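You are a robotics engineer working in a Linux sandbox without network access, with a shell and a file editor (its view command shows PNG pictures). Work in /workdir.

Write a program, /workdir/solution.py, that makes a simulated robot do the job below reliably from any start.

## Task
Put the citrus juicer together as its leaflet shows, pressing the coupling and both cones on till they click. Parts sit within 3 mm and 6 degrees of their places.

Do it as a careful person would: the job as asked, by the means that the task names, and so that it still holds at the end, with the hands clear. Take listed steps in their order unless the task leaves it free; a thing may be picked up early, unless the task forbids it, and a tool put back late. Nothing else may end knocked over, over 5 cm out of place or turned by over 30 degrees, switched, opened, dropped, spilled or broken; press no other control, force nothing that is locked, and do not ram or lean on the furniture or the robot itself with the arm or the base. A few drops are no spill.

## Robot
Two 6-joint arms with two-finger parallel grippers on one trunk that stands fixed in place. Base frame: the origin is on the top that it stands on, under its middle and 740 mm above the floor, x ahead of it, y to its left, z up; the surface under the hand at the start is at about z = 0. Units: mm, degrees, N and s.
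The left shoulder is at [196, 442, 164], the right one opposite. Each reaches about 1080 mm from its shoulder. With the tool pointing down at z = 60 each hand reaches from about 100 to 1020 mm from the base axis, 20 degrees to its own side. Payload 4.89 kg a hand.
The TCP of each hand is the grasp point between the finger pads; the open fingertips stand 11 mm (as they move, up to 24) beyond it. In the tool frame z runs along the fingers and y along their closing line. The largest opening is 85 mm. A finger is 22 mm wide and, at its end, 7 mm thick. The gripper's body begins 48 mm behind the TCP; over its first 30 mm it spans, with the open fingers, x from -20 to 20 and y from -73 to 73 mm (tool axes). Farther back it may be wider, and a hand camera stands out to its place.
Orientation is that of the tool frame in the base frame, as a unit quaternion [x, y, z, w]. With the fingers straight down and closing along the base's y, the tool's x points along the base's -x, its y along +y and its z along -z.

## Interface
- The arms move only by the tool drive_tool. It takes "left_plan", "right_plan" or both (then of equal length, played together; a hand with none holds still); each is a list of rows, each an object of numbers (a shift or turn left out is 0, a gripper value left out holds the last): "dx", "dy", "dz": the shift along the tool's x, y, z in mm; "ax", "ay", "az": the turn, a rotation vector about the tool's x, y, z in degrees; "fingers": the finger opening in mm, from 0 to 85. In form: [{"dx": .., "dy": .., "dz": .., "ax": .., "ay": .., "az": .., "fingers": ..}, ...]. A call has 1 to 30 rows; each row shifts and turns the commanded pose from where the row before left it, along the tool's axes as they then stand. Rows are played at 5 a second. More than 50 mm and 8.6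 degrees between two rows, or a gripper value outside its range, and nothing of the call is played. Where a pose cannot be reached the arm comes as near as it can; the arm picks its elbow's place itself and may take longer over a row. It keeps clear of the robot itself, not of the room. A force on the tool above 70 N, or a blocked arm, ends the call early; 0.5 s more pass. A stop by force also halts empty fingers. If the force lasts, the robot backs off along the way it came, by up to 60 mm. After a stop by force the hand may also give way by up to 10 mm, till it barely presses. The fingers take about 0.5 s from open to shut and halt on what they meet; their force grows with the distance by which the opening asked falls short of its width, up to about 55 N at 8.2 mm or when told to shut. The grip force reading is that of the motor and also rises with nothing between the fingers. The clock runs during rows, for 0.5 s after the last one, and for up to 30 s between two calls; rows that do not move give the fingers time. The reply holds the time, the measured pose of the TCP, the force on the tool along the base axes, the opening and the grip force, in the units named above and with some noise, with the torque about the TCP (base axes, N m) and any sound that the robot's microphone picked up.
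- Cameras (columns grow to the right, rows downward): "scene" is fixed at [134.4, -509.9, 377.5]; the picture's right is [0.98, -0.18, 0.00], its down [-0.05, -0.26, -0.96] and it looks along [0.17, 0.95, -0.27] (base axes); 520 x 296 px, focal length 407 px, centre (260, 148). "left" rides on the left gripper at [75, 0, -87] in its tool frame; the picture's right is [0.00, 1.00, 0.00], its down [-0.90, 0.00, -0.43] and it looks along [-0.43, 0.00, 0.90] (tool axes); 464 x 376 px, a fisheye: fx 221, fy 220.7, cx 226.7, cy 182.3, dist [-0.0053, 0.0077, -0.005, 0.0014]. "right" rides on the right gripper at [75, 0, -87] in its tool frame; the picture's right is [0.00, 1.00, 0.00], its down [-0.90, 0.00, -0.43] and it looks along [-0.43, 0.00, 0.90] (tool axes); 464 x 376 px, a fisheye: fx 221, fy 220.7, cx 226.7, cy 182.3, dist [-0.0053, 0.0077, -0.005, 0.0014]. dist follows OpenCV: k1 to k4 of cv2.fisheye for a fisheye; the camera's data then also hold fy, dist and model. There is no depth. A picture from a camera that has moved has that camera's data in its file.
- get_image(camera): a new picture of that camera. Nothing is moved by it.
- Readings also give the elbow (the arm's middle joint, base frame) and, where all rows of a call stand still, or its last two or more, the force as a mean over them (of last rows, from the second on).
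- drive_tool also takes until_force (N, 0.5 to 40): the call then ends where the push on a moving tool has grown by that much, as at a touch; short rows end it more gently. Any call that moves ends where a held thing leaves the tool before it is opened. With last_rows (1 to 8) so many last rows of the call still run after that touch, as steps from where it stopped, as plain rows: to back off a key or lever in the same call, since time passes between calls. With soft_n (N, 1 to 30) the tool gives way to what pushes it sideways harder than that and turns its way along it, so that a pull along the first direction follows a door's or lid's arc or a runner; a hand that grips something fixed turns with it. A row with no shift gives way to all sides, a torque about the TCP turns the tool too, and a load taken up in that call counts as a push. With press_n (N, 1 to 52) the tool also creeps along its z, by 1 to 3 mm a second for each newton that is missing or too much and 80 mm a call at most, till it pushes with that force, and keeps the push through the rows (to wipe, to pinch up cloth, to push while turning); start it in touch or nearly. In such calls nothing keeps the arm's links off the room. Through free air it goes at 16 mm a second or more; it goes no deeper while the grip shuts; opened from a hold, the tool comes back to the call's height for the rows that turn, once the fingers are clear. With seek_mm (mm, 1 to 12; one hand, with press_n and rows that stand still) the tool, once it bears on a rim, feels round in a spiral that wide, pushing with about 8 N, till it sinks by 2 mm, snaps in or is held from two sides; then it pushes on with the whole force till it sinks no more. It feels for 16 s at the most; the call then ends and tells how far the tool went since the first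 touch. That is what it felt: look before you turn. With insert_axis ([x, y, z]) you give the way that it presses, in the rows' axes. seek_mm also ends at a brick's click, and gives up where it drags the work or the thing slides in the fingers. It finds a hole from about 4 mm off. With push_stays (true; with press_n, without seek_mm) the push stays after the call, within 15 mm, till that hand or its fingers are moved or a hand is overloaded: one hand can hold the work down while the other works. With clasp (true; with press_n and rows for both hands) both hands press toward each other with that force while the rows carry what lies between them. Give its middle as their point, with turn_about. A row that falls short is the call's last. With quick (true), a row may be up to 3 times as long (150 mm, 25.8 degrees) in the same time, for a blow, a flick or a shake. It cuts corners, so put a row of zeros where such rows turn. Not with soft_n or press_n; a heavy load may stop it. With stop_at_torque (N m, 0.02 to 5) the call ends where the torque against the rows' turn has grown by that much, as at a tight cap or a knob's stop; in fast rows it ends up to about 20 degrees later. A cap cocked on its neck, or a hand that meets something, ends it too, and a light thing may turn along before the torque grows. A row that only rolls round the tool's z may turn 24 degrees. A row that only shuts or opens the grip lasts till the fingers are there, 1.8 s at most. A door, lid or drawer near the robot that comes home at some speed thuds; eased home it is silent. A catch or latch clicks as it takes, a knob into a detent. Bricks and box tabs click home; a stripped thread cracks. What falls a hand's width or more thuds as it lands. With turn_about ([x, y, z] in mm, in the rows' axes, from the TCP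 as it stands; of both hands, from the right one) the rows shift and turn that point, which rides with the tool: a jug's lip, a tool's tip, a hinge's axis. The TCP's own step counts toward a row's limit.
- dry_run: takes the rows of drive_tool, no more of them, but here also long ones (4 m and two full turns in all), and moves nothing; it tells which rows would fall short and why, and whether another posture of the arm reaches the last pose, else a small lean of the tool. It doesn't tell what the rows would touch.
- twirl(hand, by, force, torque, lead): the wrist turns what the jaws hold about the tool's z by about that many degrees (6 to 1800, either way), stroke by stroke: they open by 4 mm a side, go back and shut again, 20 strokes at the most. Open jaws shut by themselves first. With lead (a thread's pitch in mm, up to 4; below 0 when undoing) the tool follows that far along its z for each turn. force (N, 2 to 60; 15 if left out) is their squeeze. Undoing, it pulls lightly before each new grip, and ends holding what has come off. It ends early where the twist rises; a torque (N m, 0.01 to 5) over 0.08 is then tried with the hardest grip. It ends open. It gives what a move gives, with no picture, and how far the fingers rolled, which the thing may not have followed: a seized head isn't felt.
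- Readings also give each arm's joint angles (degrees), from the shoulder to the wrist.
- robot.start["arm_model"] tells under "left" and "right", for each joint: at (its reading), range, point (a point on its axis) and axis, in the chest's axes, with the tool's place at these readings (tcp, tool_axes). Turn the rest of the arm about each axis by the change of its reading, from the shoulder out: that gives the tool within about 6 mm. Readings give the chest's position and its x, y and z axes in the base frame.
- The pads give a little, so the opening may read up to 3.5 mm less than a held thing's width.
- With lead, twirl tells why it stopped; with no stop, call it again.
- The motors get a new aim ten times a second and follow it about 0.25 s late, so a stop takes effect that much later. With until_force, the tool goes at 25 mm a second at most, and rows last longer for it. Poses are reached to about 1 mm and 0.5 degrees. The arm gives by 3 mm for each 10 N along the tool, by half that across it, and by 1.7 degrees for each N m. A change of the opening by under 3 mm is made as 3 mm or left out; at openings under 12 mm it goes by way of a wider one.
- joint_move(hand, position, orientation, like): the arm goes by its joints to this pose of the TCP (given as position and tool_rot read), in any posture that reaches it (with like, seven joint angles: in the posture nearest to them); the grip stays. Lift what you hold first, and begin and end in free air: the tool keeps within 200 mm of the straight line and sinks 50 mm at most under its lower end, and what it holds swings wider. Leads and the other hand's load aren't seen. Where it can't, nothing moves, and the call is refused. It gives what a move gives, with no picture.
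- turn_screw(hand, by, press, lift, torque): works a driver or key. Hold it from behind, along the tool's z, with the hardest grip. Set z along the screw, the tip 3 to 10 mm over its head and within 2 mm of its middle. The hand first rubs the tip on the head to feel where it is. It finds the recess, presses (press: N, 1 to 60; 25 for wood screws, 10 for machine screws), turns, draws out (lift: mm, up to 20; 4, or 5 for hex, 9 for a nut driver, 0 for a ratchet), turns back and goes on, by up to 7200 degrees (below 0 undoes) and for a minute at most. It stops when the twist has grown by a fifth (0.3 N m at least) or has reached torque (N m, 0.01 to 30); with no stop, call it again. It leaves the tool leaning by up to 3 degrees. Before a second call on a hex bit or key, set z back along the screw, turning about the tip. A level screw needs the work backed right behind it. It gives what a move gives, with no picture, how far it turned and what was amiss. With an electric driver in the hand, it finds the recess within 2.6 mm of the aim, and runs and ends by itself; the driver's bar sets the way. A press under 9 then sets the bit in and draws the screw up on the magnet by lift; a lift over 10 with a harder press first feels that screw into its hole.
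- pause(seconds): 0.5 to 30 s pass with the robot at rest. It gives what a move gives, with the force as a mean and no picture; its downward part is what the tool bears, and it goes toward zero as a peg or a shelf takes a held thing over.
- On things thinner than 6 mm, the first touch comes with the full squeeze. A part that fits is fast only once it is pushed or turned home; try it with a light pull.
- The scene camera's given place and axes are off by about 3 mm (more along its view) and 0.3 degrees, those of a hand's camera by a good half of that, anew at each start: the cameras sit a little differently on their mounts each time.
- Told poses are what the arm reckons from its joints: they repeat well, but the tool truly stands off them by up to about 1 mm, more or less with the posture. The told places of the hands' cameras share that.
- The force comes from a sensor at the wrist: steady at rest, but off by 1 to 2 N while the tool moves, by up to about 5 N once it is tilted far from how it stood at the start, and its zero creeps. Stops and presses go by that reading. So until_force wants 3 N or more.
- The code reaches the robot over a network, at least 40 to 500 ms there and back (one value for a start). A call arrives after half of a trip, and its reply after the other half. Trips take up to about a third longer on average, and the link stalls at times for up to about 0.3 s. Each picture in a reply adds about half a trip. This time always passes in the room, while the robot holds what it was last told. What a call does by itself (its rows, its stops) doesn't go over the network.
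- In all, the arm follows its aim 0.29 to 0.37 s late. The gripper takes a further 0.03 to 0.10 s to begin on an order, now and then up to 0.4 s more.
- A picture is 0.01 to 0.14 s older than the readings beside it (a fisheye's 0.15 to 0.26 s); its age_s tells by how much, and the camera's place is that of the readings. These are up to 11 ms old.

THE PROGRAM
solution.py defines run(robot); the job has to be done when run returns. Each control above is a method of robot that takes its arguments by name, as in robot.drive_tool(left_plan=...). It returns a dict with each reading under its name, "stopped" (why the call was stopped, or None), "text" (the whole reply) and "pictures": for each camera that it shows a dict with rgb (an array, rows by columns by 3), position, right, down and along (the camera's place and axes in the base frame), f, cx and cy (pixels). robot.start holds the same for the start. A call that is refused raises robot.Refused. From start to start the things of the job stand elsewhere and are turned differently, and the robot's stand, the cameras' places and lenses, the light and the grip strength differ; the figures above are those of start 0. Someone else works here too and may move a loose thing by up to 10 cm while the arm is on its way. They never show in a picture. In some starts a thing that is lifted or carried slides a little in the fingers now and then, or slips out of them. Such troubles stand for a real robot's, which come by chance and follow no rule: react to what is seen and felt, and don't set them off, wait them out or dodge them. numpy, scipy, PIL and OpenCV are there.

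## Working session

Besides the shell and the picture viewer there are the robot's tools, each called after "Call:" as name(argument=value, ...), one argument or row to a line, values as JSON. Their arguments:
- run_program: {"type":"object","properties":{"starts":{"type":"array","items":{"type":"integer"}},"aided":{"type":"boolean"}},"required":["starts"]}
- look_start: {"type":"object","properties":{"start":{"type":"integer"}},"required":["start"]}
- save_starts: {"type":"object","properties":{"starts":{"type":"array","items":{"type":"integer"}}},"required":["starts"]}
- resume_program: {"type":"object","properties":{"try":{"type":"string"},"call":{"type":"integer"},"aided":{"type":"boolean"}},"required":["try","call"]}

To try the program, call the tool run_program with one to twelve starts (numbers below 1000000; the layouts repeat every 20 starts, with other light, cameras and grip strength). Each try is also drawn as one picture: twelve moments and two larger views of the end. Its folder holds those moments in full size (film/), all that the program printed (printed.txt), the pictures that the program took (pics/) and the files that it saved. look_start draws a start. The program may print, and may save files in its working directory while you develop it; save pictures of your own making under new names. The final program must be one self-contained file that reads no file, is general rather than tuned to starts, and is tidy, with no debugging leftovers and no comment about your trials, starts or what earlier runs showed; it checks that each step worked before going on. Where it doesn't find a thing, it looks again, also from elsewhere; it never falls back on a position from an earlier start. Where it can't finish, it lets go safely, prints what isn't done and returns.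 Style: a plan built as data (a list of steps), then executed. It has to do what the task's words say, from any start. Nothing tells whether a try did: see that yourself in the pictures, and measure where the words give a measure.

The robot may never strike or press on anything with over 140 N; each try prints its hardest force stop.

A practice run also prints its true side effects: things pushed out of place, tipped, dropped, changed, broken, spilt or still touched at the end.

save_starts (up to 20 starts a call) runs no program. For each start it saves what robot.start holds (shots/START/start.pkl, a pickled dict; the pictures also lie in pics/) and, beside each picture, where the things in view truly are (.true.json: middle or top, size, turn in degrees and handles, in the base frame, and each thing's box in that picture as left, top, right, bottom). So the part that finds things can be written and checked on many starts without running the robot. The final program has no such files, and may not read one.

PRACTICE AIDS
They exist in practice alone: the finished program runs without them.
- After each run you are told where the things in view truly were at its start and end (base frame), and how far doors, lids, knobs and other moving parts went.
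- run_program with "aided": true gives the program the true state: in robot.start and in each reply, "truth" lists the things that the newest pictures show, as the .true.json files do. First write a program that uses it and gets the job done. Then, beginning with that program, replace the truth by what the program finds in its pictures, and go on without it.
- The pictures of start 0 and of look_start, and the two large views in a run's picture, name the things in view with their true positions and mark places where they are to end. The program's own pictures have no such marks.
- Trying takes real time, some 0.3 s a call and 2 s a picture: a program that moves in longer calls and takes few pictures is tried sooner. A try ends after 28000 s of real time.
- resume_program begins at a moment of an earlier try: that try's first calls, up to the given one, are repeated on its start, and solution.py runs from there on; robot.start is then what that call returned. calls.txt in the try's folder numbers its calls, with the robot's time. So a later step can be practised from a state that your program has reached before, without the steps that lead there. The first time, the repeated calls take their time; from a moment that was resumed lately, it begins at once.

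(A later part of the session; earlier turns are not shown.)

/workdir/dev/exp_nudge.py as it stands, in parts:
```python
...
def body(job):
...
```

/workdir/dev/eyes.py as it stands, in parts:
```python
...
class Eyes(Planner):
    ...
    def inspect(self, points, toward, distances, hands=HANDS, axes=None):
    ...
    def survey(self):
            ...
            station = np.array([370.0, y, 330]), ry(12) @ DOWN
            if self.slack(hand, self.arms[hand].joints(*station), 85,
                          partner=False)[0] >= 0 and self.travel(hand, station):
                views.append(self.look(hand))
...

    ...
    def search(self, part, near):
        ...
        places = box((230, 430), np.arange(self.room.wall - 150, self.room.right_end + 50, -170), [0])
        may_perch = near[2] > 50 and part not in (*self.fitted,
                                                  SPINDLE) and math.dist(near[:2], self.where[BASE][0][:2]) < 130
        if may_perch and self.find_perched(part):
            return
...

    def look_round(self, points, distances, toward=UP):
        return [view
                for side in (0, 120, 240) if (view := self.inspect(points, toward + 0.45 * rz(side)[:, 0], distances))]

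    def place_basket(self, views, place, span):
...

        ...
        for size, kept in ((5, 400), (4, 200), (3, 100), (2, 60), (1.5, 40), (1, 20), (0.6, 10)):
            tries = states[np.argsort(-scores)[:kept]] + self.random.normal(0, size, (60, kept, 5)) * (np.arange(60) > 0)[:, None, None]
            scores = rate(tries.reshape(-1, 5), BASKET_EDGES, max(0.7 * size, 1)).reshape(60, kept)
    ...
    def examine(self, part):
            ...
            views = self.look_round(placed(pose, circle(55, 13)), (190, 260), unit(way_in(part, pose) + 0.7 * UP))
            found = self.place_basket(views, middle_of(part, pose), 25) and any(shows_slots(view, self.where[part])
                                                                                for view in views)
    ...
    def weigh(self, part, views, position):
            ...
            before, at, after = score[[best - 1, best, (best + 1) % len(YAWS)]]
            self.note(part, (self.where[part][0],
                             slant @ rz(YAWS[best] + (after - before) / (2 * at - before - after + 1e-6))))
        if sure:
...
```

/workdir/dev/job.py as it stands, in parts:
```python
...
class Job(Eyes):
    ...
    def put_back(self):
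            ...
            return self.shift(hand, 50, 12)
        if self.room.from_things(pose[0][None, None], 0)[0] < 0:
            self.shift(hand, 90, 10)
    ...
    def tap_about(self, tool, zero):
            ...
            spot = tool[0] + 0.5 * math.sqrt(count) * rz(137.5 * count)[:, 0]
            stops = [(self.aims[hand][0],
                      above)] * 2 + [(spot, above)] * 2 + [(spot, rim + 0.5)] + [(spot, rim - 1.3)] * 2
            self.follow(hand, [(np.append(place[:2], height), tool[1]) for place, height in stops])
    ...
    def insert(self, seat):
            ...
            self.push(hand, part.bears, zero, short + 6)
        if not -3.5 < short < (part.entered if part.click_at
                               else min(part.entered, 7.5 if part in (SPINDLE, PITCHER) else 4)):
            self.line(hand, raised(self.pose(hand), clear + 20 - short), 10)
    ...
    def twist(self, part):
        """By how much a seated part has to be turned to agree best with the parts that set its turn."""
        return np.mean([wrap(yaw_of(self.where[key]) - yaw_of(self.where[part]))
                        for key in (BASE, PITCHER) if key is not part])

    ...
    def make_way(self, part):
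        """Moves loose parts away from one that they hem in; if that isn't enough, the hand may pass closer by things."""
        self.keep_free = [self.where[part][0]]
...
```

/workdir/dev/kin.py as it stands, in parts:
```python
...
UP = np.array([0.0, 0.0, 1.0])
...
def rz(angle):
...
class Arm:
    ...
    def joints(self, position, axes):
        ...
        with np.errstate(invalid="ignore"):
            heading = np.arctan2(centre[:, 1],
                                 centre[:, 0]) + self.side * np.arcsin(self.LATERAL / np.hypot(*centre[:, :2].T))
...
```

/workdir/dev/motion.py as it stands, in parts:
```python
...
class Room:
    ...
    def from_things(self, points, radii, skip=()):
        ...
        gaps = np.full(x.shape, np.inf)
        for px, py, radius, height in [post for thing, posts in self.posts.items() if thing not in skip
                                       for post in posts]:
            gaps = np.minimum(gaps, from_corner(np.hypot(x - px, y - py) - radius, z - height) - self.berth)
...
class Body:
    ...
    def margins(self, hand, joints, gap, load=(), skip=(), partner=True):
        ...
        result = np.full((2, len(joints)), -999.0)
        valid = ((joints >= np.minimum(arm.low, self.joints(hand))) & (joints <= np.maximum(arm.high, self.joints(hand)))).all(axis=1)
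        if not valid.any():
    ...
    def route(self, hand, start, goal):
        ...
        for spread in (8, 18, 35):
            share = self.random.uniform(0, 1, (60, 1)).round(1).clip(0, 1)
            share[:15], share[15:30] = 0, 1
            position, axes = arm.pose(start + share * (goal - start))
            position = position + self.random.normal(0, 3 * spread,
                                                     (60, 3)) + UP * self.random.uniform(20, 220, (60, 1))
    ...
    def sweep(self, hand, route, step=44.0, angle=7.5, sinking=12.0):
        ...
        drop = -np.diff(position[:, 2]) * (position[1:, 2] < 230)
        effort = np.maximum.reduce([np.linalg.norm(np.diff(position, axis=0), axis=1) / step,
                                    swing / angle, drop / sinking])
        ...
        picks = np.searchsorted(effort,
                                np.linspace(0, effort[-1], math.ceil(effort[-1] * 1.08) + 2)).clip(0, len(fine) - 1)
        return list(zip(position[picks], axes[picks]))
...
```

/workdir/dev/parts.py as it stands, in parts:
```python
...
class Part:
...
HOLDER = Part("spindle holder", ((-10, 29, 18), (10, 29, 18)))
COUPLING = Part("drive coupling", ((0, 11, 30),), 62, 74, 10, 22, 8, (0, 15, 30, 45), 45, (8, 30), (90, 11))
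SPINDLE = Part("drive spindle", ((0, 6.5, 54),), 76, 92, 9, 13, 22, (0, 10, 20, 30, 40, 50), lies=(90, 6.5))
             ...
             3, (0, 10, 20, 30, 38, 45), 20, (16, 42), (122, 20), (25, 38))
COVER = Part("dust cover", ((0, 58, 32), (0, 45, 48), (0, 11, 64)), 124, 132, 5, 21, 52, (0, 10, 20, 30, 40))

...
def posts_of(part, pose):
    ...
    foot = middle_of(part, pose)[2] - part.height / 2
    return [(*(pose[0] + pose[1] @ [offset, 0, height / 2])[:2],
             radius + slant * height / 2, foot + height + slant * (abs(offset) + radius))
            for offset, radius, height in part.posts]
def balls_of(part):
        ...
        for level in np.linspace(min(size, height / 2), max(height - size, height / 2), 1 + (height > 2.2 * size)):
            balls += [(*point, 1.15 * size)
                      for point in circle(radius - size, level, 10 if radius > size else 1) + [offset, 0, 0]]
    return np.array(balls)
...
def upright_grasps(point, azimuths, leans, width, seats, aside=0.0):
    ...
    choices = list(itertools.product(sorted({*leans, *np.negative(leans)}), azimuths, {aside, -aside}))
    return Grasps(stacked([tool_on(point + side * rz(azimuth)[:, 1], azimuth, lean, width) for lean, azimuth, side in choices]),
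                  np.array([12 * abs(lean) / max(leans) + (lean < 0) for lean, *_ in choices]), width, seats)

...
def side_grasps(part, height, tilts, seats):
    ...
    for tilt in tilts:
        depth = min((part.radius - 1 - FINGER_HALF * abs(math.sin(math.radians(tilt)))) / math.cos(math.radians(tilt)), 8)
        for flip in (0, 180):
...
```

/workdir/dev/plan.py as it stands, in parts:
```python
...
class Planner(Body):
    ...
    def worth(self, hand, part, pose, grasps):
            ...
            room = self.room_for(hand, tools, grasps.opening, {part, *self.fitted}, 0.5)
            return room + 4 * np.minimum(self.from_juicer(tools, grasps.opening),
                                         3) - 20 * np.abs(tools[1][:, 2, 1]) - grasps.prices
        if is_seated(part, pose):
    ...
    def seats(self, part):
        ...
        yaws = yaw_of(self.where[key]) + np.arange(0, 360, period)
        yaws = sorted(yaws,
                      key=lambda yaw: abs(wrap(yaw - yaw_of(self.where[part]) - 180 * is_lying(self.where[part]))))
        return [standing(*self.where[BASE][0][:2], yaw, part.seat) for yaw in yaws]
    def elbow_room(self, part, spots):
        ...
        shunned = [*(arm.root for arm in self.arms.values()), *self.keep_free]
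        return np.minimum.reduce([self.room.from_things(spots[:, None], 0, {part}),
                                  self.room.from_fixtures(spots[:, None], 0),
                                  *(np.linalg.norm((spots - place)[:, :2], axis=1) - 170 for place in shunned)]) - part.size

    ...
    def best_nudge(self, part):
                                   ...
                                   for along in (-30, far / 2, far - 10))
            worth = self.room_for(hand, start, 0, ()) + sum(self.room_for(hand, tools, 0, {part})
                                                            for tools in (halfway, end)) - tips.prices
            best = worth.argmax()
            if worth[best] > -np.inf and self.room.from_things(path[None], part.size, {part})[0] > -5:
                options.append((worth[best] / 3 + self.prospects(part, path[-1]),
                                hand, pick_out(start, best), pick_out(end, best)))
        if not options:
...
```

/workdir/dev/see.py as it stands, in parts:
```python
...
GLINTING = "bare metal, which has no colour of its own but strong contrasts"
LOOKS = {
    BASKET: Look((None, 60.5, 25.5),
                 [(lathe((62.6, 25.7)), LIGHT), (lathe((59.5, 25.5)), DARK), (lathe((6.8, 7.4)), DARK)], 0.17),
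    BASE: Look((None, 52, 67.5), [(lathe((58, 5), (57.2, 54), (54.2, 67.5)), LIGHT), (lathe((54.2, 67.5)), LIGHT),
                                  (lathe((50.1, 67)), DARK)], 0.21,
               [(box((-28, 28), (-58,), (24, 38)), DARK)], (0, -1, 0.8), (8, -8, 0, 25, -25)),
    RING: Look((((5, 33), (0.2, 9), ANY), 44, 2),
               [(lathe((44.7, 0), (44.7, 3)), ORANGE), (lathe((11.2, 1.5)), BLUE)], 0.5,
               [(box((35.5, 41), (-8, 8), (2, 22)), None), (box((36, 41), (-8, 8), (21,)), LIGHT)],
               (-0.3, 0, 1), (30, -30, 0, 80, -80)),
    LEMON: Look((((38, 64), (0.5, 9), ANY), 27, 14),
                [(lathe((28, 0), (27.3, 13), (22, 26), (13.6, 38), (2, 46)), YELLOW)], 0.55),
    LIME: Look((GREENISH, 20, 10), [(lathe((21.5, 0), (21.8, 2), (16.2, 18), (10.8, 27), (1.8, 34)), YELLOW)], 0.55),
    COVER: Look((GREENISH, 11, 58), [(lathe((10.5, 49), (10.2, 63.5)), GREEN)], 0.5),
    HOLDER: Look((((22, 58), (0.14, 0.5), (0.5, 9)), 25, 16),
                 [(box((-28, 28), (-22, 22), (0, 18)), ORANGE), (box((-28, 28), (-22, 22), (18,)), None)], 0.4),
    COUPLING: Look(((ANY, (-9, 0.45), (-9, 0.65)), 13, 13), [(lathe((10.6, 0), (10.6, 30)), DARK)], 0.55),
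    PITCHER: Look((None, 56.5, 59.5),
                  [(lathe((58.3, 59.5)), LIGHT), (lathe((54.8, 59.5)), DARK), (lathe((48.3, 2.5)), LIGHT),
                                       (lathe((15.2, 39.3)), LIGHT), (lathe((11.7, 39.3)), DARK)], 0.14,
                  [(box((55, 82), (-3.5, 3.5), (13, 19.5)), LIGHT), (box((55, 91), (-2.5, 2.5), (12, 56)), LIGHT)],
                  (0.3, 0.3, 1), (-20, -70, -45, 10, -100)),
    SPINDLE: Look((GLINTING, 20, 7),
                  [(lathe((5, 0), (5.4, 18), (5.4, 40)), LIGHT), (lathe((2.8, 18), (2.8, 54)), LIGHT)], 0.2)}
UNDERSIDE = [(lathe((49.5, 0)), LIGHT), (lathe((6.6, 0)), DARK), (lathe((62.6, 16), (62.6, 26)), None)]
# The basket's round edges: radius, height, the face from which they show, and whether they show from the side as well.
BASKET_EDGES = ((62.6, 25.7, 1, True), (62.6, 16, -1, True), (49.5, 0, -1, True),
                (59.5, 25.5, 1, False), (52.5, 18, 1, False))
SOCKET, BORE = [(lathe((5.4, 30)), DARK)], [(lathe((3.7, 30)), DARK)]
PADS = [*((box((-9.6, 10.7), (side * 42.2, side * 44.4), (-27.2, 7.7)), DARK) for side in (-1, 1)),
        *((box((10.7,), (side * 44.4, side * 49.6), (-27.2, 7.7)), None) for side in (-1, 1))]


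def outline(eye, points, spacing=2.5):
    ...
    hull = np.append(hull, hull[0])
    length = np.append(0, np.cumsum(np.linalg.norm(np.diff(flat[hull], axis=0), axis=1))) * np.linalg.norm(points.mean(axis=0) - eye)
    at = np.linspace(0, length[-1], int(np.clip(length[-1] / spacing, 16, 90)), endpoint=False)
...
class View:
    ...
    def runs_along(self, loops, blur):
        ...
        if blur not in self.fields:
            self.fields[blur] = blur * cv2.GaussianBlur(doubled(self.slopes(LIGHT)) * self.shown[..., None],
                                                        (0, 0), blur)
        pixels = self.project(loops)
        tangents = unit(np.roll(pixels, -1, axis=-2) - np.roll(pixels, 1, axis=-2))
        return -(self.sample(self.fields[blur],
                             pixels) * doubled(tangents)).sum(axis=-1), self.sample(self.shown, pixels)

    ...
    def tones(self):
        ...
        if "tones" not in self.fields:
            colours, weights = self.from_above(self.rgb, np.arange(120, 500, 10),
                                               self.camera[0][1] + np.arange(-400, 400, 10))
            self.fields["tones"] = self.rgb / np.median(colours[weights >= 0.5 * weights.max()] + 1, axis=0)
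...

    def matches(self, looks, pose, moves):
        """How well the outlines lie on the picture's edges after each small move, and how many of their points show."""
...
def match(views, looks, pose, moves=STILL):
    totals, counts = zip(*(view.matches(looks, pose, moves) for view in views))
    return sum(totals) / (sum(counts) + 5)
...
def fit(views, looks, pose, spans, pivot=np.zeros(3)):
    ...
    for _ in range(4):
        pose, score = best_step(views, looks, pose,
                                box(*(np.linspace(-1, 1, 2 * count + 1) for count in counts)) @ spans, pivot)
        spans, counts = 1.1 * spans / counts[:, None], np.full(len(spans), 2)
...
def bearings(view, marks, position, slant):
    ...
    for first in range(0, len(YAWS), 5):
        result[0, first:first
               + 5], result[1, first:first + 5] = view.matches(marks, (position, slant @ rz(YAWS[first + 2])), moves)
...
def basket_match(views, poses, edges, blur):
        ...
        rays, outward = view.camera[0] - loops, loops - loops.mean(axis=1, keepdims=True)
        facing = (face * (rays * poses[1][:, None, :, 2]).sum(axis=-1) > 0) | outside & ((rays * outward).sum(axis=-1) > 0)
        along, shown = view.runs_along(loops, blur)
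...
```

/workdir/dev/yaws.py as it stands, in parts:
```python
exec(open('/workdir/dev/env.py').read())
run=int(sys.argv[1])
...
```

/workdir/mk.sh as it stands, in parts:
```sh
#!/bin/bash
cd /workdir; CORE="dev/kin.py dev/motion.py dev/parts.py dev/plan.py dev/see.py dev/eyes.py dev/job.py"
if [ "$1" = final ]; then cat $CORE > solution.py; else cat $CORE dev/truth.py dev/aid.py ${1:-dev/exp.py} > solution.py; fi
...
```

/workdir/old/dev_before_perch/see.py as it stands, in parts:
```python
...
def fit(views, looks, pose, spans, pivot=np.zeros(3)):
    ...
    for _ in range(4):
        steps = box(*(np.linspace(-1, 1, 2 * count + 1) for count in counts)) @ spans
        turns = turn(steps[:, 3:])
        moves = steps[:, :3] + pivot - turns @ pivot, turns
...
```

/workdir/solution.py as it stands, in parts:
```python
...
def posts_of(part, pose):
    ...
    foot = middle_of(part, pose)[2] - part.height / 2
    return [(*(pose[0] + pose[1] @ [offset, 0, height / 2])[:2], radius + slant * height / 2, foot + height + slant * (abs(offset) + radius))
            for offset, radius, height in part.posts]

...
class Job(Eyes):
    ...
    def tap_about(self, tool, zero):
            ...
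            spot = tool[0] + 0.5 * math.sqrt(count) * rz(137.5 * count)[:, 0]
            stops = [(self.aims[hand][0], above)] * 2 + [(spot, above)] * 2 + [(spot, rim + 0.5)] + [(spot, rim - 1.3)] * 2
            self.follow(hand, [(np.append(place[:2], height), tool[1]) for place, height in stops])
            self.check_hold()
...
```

```bash
cd /workdir && cat > /tmp/e.py <<'E'
import re
def rs(f,start,end,new):
    p='/workdir/dev/'+f; s=open(p).read(); assert s.count(start)==1,(f,start,s.count(start))
    i=s.index(start); j=s.index(end,i)+len(end); open(p,'w').write(s[:i]+new+s[j:])
rs('kin.py','heading = np.arctan2(centre[:, 1],','.T))','''aside = np.arcsin(self.LATERAL / np.hypot(*centre[:, :2].T))
            heading = np.arctan2(centre[:, 1], centre[:, 0]) + self.side * aside''')
rs('motion.py','        for px, py, radius, height in [post','for post in posts]:','''        posts = [post for thing, own in self.posts.items() if thing not in skip for post in own]
        for px, py, radius, height in posts:''')
rs('motion.py','valid = ((joints >=','.all(axis=1)','''low, high = np.minimum(arm.low, self.joints(hand)), np.maximum(arm.high, self.joints(hand))
        valid = ((joints >= low) & (joints <= high)).all(axis=1)''')
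rs('motion.py','position = position + self.random.normal','(60, 1))','''position += self.random.normal(0, 3 * spread, (60, 3)) + UP * self.random.uniform(20, 220, (60, 1))''')
rs('motion.py','        effort = np.maximum.reduce([np.linalg','len(fine) - 1)','''        stride = np.linalg.norm(np.diff(position, axis=0), axis=1)
        effort = np.append(0, np.cumsum(np.maximum.reduce([stride / step, swing / angle, drop / sinking])))
        marks = np.linspace(0, effort[-1], math.ceil(effort[-1] * 1.08) + 2)
        picks = np.searchsorted(effort, marks).clip(0, len(fine) - 1)''')
rs('parts.py','COUPLING = Part(','(0, 10, 20, 30, 40))','''COUPLING = Part("drive coupling", ((0, 11, 30),), seat=62, entry=74, entered=10, width=22, grip_at=8,
                leans=(0, 15, 30, 45), bears=45, click_at=(8, 30), lies=(90, 11))
SPINDLE = Part("drive spindle", ((0, 6.5, 54),), seat=76, entry=92, entered=9, width=13, grip_at=22,
               leans=(0, 10, 20, 30, 40, 50), lies=(90, 6.5))
PITCHER = Part("juice pitcher", ((0, 58, 60), (76, 14, 56), (-62, 9, 60)), seat=62, entry=92, entered=20, width=30,
               grip_at=22, leans=(0, 8, 16, 24))
BASKET = Part("pulp basket", ((0, 63, 26),), seat=106, entry=116, entered=6.5, width=22, grip_at=2.8,
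              leans=(0, 6, 12, 18), lies=(180, 13), rights=(84,))
RING = Part("pulp control ring", ((0, 45, 3), (38, 10, 23)), seat=109, entry=114, entered=3.2, width=6, grip_at=15,
            leans=(0, 10, 20, 30, 40), bears=3.5, lies=(166, 3), rights=(82,))
LIME = Part("lime cone", ((0, 22, 18), (0, 15, 34)), seat=116, entry=130, entered=10, width=36, grip_at=3,
            leans=(0, 10, 20, 30, 38, 45), bears=20, click_at=(12, 31), lies=(115, 15), rights=(30, 42))
LEMON = Part("lemon cone", ((0, 28, 26), (0, 20, 46)), seat=119, entry=135, entered=11, width=56, grip_at=3,
             leans=(0, 10, 20, 30, 38, 45), bears=20, click_at=(16, 42), lies=(122, 20), rights=(25, 38))
COVER = Part("dust cover", ((0, 58, 32), (0, 45, 48), (0, 11, 64)), seat=124, entry=132, entered=5, width=21,
             grip_at=52, leans=(0, 10, 20, 30, 40))''')
rs('parts.py','    return [(*(pose[0] + pose[1] @ [offset','+ radius))','''    return [(*(pose[0] + pose[1] @ [offset, 0, height / 2])[:2], radius + slant * height / 2,
             foot + height + slant * (abs(offset) + radius))''')
rs('parts.py','            balls += [(*point, 1.15','[offset, 0, 0]]','''            centres = circle(radius - size, level, 10 if radius > size else 1) + [offset, 0, 0]
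            balls += [(*centre, 1.15 * size) for centre in centres]''')
rs('parts.py','    return Grasps(stacked([tool_on','width, seats)','''    tools = [tool_on(point + side * rz(azimuth)[:, 1], azimuth, lean, width) for lean, azimuth, side in choices]
    prices = [12 * abs(lean) / max(leans) + (lean < 0) for lean, *_ in choices]
    return Grasps(stacked(tools), np.array(prices), width, seats)''')
rs('parts.py','        depth = min((part.radius - 1',', 8)','''        angle = math.radians(tilt)
        depth = min((part.radius - 1 - FINGER_HALF * abs(math.sin(angle))) / math.cos(angle), 8)''')
rs('plan.py','            return room + 4 * np.minimum','grasps.prices','''            room += 4 * np.minimum(self.from_juicer(tools, grasps.opening), 3)
            return room - 20 * np.abs(tools[1][:, 2, 1]) - grasps.prices''')
rs('plan.py','        yaws = sorted(yaws,','is_lying(self.where[part]))))','''        present = yaw_of(self.where[part]) + 180 * is_lying(self.where[part])
        yaws = sorted(yaws, key=lambda yaw: abs(wrap(yaw - present)))''')
rs('plan.py','        return np.minimum.reduce([self.room.from_things(spots','- part.size','''        gaps = [np.linalg.norm((spots - place)[:, :2], axis=1) - 170 for place in shunned]
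        gaps += [self.room.from_things(spots[:, None], 0, {part}), self.room.from_fixtures(spots[:, None], 0)]
        return np.min(gaps, axis=0) - part.size''')
rs('plan.py','            worth = self.room_for(hand, start','tips.prices','''            worth = sum(self.room_for(hand, tools, 0, {part}) for tools in (halfway, end))
            worth += self.room_for(hand, start, 0, ()) - tips.prices''')
rs('plan.py','                options.append((worth[best] / 3','pick_out(end, best)))','''                value = worth[best] / 3 + self.prospects(part, path[-1])
                options.append((value, hand, pick_out(start, best), pick_out(end, best)))''')
rs('see.py','    length = np.append(0, np.cumsum','- eye)','''    steps = np.linalg.norm(np.diff(flat[hull], axis=0), axis=1)
    length = np.append(0, np.cumsum(steps)) * np.linalg.norm(points.mean(axis=0) - eye)''')
rs('see.py','            self.fields[blur] = blur','(0, 0), blur)','''            edges = doubled(self.slopes(LIGHT)) * self.shown[..., None]
            self.fields[blur] = blur * cv2.GaussianBlur(edges, (0, 0), blur)''')
rs('see.py','        return -(self.sample(self.fields[blur]','self.sample(self.shown, pixels)','''        along = -(self.sample(self.fields[blur], pixels) * doubled(tangents)).sum(axis=-1)
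        return along, self.sample(self.shown, pixels)''')
rs('see.py','            colours, weights = self.from_above','400, 10))','''            xs, ys = np.arange(120, 500, 10), self.camera[0][1] + np.arange(-400, 400, 10)
            colours, weights = self.from_above(self.rgb, xs, ys)''')
rs('see.py','        pose, score = best_step(views, looks, pose,','@ spans, pivot)','''        steps = box(*(np.linspace(-1, 1, 2 * count + 1) for count in counts)) @ spans
        pose, score = best_step(views, looks, pose, steps, pivot)''')
rs('see.py','        result[0, first:first',', moves)','''        pose = position, slant @ rz(YAWS[first + 2])
        result[0, first:first + 5], result[1, first:first + 5] = view.matches(marks, pose, moves)''')
rs('see.py','        facing = (face *','outward).sum(axis=-1) > 0)','''        facing = face * (rays * poses[1][:, None, :, 2]).sum(axis=-1) > 0
        facing |= outside & ((rays * outward).sum(axis=-1) > 0)''')
rs('eyes.py','            if self.slack(hand, self.arms[hand].joints(*station)','station):','''            joints = self.arms[hand].joints(*station)
            if self.slack(hand, joints, 85, partner=False)[0] >= 0 and self.travel(hand, station):''')
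rs('eyes.py','        may_perch = near[2]','< 130','''        over_juicer = near[2] > 50 and math.dist(near[:2], self.where[BASE][0][:2]) < 130''')
rs('eyes.py','        if may_perch and','if may_perch and','        if over_juicer and part not in (*self.fitted, SPINDLE) and')
rs('eyes.py','        return [view\n','distances))]','''        views = [self.inspect(points, toward + 0.45 * rz(side)[:, 0], distances) for side in (0, 120, 240)]
        return [view for view in views if view]''')
rs('eyes.py','            tries = states[np.argsort','None, None]','''            steps = self.random.normal(0, size, (60, kept, 5))
            steps[0] = 0
            tries = states[np.argsort(-scores)[:kept]] + steps''')
rs('eyes.py','            found = self.place_basket(views, middle_of','for view in views)','''            found = (self.place_basket(views, middle_of(part, pose), 25)
                     and any(shows_slots(view, self.where[part]) for view in views))''')
rs('eyes.py','            self.note(part, (self.where[part][0],\n','1e-6))))','''            yaw = YAWS[best] + (after - before) / (2 * at - before - after + 1e-6)
            self.note(part, (self.where[part][0], slant @ rz(yaw)))''')
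rs('job.py','            stops = [(self.aims','1.3)] * 2','''            stops = [(self.aims[hand][0], above)] * 2
            stops += [(spot, height) for height in (above, above, rim + 0.5, rim - 1.3, rim - 1.3)]''')
rs('job.py','        if not -3.5 < short','else 4)):','''        allowed = part.entered if part.click_at else min(part.entered, 7.5 if part in (SPINDLE, PITCHER) else 4)
        if not -3.5 < short < allowed:''')
rs('job.py','        return np.mean([wrap(yaw_of','is not part])','''        yaws = np.array([yaw_of(self.where[key]) for key in (BASE, PITCHER) if key is not part])
        return wrap(yaws - yaw_of(self.where[part])).mean()''')
rs('job.py','"""Moves loose parts away','things."""','''"""Moves loose parts away from one that they hem in; failing that, the hand may pass closer by things."""''')
s=open('/workdir/dev/see.py').read(); i=s.index('LOOKS = {'); j=s.index('UNDERSIDE =')
s=s[:i]+'''LOOKS = {
    BASKET: Look(
        (None, 60.5, 25.5),
        [(lathe((62.6, 25.7)), LIGHT), (lathe((59.5, 25.5)), DARK), (lathe((6.8, 7.4)), DARK)], 0.17),
    BASE: Look(
        (None, 52, 67.5),
        [(lathe((58, 5), (57.2, 54), (54.2, 67.5)), LIGHT), (lathe((54.2, 67.5)), LIGHT), (lathe((50.1, 67)), DARK)],
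        0.21, [(box((-28, 28), (-58,), (24, 38)), DARK)], (0, -1, 0.8), (8, -8, 0, 25, -25)),
    RING: Look(
        (((5, 33), (0.2, 9), ANY), 44, 2),
        [(lathe((44.7, 0), (44.7, 3)), ORANGE), (lathe((11.2, 1.5)), BLUE)], 0.5,
        [(box((35.5, 41), (-8, 8), (2, 22)), None), (box((36, 41), (-8, 8), (21,)), LIGHT)],
        (-0.3, 0, 1), (30, -30, 0, 80, -80)),
    LEMON: Look(
        (((38, 64), (0.5, 9), ANY), 27, 14),
        [(lathe((28, 0), (27.3, 13), (22, 26), (13.6, 38), (2, 46)), YELLOW)], 0.55),
    LIME: Look((GREENISH, 20, 10), [(lathe((21.5, 0), (21.8, 2), (16.2, 18), (10.8, 27), (1.8, 34)), YELLOW)], 0.55),
    COVER: Look((GREENISH, 11, 58), [(lathe((10.5, 49), (10.2, 63.5)), GREEN)], 0.5),
    HOLDER: Look(
        (((22, 58), (0.14, 0.5), (0.5, 9)), 25, 16),
        [(box((-28, 28), (-22, 22), (0, 18)), ORANGE), (box((-28, 28), (-22, 22), (18,)), None)], 0.4),
    COUPLING: Look(((ANY, (-9, 0.45), (-9, 0.65)), 13, 13), [(lathe((10.6, 0), (10.6, 30)), DARK)], 0.55),
    PITCHER: Look(
        (None, 56.5, 59.5),
        [(lathe((58.3, 59.5)), LIGHT), (lathe((54.8, 59.5)), DARK), (lathe((48.3, 2.5)), LIGHT),
         (lathe((15.2, 39.3)), LIGHT), (lathe((11.7, 39.3)), DARK)], 0.14,
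        [(box((55, 82), (-3.5, 3.5), (13, 19.5)), LIGHT), (box((55, 91), (-2.5, 2.5), (12, 56)), LIGHT)],
        (0.3, 0.3, 1), (-20, -70, -45, 10, -100)),
    SPINDLE: Look(
        (GLINTING, 20, 7),
        [(lathe((5, 0), (5.4, 18), (5.4, 40)), LIGHT), (lathe((2.8, 18), (2.8, 54)), LIGHT)], 0.2)}
'''+s[j:]
open('/workdir/dev/see.py','w').write(s)
E
python3 /tmp/e.py && ./mk.sh final && awk 'length>120' solution.py; python3 - <<'E'
import ast,difflib
def norm(p):
    t=ast.parse(open(p).read())
    for n in ast.walk(t):
        if isinstance(n,(ast.Module,ast.FunctionDef,ast.ClassDef)) and ast.get_docstring(n): n.body=n.body[1:] or [ast.Pass()]
    return ast.unparse(t).split('\n')
print('\n'.join(l.strip()[:1]+' '+l[1:].strip()[:175] for l in difflib.unified_diff(norm('/tmp/before_tidy.py'),norm('/workdir/solution.py'),n=0,lineterm='') if not l.startswith('@@') and 'Part(' not in l))
def load(p):
    g={'__name__':'__main__'}; exec(open(p).read(),g); return g
a,b=load('/tmp/before_tidy.py'),load('/workdir/solution.py')
print([vars(x)==vars(y) for x,y in zip(a['ORDER'],b['ORDER'])])
E
```

```text
2133 solution.py
- --
+ ++
- heading = np.arctan2(centre[:, 1], centre[:, 0]) + self.side * np.arcsin(self.LATERAL / np.hypot(*centre[:, :2].T))
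+ aside = np.arcsin(self.LATERAL / np.hypot(*centre[:, :2].T))
+ heading = np.arctan2(centre[:, 1], centre[:, 0]) + self.side * aside
- for px, py, radius, height in [post for thing, posts in self.posts.items() if thing not in skip for post in posts]:
+ posts = [post for thing, own in self.posts.items() if thing not in skip for post in own]
+ for px, py, radius, height in posts:
- valid = ((joints >= np.minimum(arm.low, self.joints(hand))) & (joints <= np.maximum(arm.high, self.joints(hand)))).all(axis=1)
+ low, high = (np.minimum(arm.low, self.joints(hand)), np.maximum(arm.high, self.joints(hand)))
+ valid = ((joints >= low) & (joints <= high)).all(axis=1)
- position = position + self.random.normal(0, 3 * spread, (60, 3)) + UP * self.random.uniform(20, 220, (60, 1))
+ position += self.random.normal(0, 3 * spread, (60, 3)) + UP * self.random.uniform(20, 220, (60, 1))
- effort = np.maximum.reduce([np.linalg.norm(np.diff(position, axis=0), axis=1) / step, swing / angle, drop / sinking])
- effort = np.concatenate([[0], np.cumsum(effort)])
- picks = np.searchsorted(effort, np.linspace(0, effort[-1], math.ceil(effort[-1] * 1.08) + 2)).clip(0, len(fine) - 1)
+ stride = np.linalg.norm(np.diff(position, axis=0), axis=1)
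+ effort = np.append(0, np.cumsum(np.maximum.reduce([stride / step, swing / angle, drop / sinking])))
+ marks = np.linspace(0, effort[-1], math.ceil(effort[-1] * 1.08) + 2)
+ picks = np.searchsorted(effort, marks).clip(0, len(fine) - 1)
- balls += [(*point, 1.15 * size) for point in circle(radius - size, level, 10 if radius > size else 1) + [offset, 0, 0]]
+ centres = circle(radius - size, level, 10 if radius > size else 1) + [offset, 0, 0]
+ balls += [(*centre, 1.15 * size) for centre in centres]
- return Grasps(stacked([tool_on(point + side * rz(azimuth)[:, 1], azimuth, lean, width) for lean, azimuth, side in choices]), np.array([12 * abs(lean) / max(leans) + (lean < 0)
+ tools = [tool_on(point + side * rz(azimuth)[:, 1], azimuth, lean, width) for lean, azimuth, side in choices]
+ prices = [12 * abs(lean) / max(leans) + (lean < 0) for lean, *_ in choices]
+ return Grasps(stacked(tools), np.array(prices), width, seats)
- depth = min((part.radius - 1 - FINGER_HALF * abs(math.sin(math.radians(tilt)))) / math.cos(math.radians(tilt)), 8)
+ angle = math.radians(tilt)
+ depth = min((part.radius - 1 - FINGER_HALF * abs(math.sin(angle))) / math.cos(angle), 8)
- return room + 4 * np.minimum(self.from_juicer(tools, grasps.opening), 3) - 20 * np.abs(tools[1][:, 2, 1]) - grasps.prices
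+ room += 4 * np.minimum(self.from_juicer(tools, grasps.opening), 3)
+ return room - 20 * np.abs(tools[1][:, 2, 1]) - grasps.prices
- yaws = sorted(yaws, key=lambda yaw: abs(wrap(yaw - yaw_of(self.where[part]) - 180 * is_lying(self.where[part]))))
+ present = yaw_of(self.where[part]) + 180 * is_lying(self.where[part])
+ yaws = sorted(yaws, key=lambda yaw: abs(wrap(yaw - present)))
- return np.minimum.reduce([self.room.from_things(spots[:, None], 0, {part}), self.room.from_fixtures(spots[:, None], 0), *(np.linalg.norm((spots - place)[:, :2], axis=1) - 170 
+ gaps = [np.linalg.norm((spots - place)[:, :2], axis=1) - 170 for place in shunned]
+ gaps += [self.room.from_things(spots[:, None], 0, {part}), self.room.from_fixtures(spots[:, None], 0)]
+ return np.min(gaps, axis=0) - part.size
- worth = self.room_for(hand, start, 0, ()) + sum((self.room_for(hand, tools, 0, {part}) for tools in (halfway, end))) - tips.prices
+ worth = sum((self.room_for(hand, tools, 0, {part}) for tools in (halfway, end)))
+ worth += self.room_for(hand, start, 0, ()) - tips.prices
- options.append((worth[best] / 3 + self.prospects(part, path[-1]), hand, pick_out(start, best), pick_out(end, best)))
+ value = worth[best] / 3 + self.prospects(part, path[-1])
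+ options.append((value, hand, pick_out(start, best), pick_out(end, best)))
- length = np.append(0, np.cumsum(np.linalg.norm(np.diff(flat[hull], axis=0), axis=1))) * np.linalg.norm(points.mean(axis=0) - eye)
+ steps = np.linalg.norm(np.diff(flat[hull], axis=0), axis=1)
+ length = np.append(0, np.cumsum(steps)) * np.linalg.norm(points.mean(axis=0) - eye)
- self.fields[blur] = blur * cv2.GaussianBlur(doubled(self.slopes(LIGHT)) * self.shown[..., None], (0, 0), blur)
+ edges = doubled(self.slopes(LIGHT)) * self.shown[..., None]
+ self.fields[blur] = blur * cv2.GaussianBlur(edges, (0, 0), blur)
- return (-(self.sample(self.fields[blur], pixels) * doubled(tangents)).sum(axis=-1), self.sample(self.shown, pixels))
+ along = -(self.sample(self.fields[blur], pixels) * doubled(tangents)).sum(axis=-1)
+ return (along, self.sample(self.shown, pixels))
- colours, weights = self.from_above(self.rgb, np.arange(120, 500, 10), self.camera[0][1] + np.arange(-400, 400, 10))
+ xs, ys = (np.arange(120, 500, 10), self.camera[0][1] + np.arange(-400, 400, 10))
+ colours, weights = self.from_above(self.rgb, xs, ys)
- pose, score = best_step(views, looks, pose, box(*(np.linspace(-1, 1, 2 * count + 1) for count in counts)) @ spans, pivot)
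+ steps = box(*(np.linspace(-1, 1, 2 * count + 1) for count in counts)) @ spans
+ pose, score = best_step(views, looks, pose, steps, pivot)
- result[0, first:first + 5], result[1, first:first + 5] = view.matches(marks, (position, slant @ rz(YAWS[first + 2])), moves)
+ pose = (position, slant @ rz(YAWS[first + 2]))
+ result[0, first:first + 5], result[1, first:first + 5] = view.matches(marks, pose, moves)
- facing = (face * (rays * poses[1][:, None, :, 2]).sum(axis=-1) > 0) | outside & ((rays * outward).sum(axis=-1) > 0)
+ facing = face * (rays * poses[1][:, None, :, 2]).sum(axis=-1) > 0
+ facing |= outside & ((rays * outward).sum(axis=-1) > 0)
- if self.slack(hand, self.arms[hand].joints(*station), 85, partner=False)[0] >= 0 and self.travel(hand, station):
+ joints = self.arms[hand].joints(*station)
+ if self.slack(hand, joints, 85, partner=False)[0] >= 0 and self.travel(hand, station):
- may_perch = near[2] > 50 and part not in (*self.fitted, SPINDLE) and (math.dist(near[:2], self.where[BASE][0][:2]) < 130)
- if may_perch and self.find_perched(part):
+ over_juicer = near[2] > 50 and math.dist(near[:2], self.where[BASE][0][:2]) < 130
+ if over_juicer and part not in (*self.fitted, SPINDLE) and self.find_perched(part):
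- return [view for side in (0, 120, 240) if (view := self.inspect(points, toward + 0.45 * rz(side)[:, 0], distances))]
+ views = [self.inspect(points, toward + 0.45 * rz(side)[:, 0], distances) for side in (0, 120, 240)]
+ return [view for view in views if view]
- tries = states[np.argsort(-scores)[:kept]] + self.random.normal(0, size, (60, kept, 5)) * (np.arange(60) > 0)[:, None, None]
+ steps = self.random.normal(0, size, (60, kept, 5))
+ steps[0] = 0
+ tries = states[np.argsort(-scores)[:kept]] + steps
- self.note(part, (self.where[part][0], slant @ rz(YAWS[best] + (after - before) / (2 * at - before - after + 1e-06))))
+ yaw = YAWS[best] + (after - before) / (2 * at - before - after + 1e-06)
+ self.note(part, (self.where[part][0], slant @ rz(yaw)))
- stops = [(self.aims[hand][0], above)] * 2 + [(spot, above)] * 2 + [(spot, rim + 0.5)] + [(spot, rim - 1.3)] * 2
+ stops = [(self.aims[hand][0], above)] * 2
+ stops += [(spot, height) for height in (above, above, rim + 0.5, rim - 1.3, rim - 1.3)]
- if not -3.5 < short < (part.entered if part.click_at else min(part.entered, 7.5 if part in (SPINDLE, PITCHER) else 4)):
+ allowed = part.entered if part.click_at else min(part.entered, 7.5 if part in (SPINDLE, PITCHER) else 4)
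+ if not -3.5 < short < allowed:
- return np.mean([wrap(yaw_of(self.where[key]) - yaw_of(self.where[part])) for key in (BASE, PITCHER) if key is not part])
+ yaws = np.array([yaw_of(self.where[key]) for key in (BASE, PITCHER) if key is not part])
+ return wrap(yaws - yaw_of(self.where[part])).mean()
[True, True, True, True, True, True, True, True, True]
```

```bash
cd /workdir && ./mk.sh
```

```text
2242 solution.py
```

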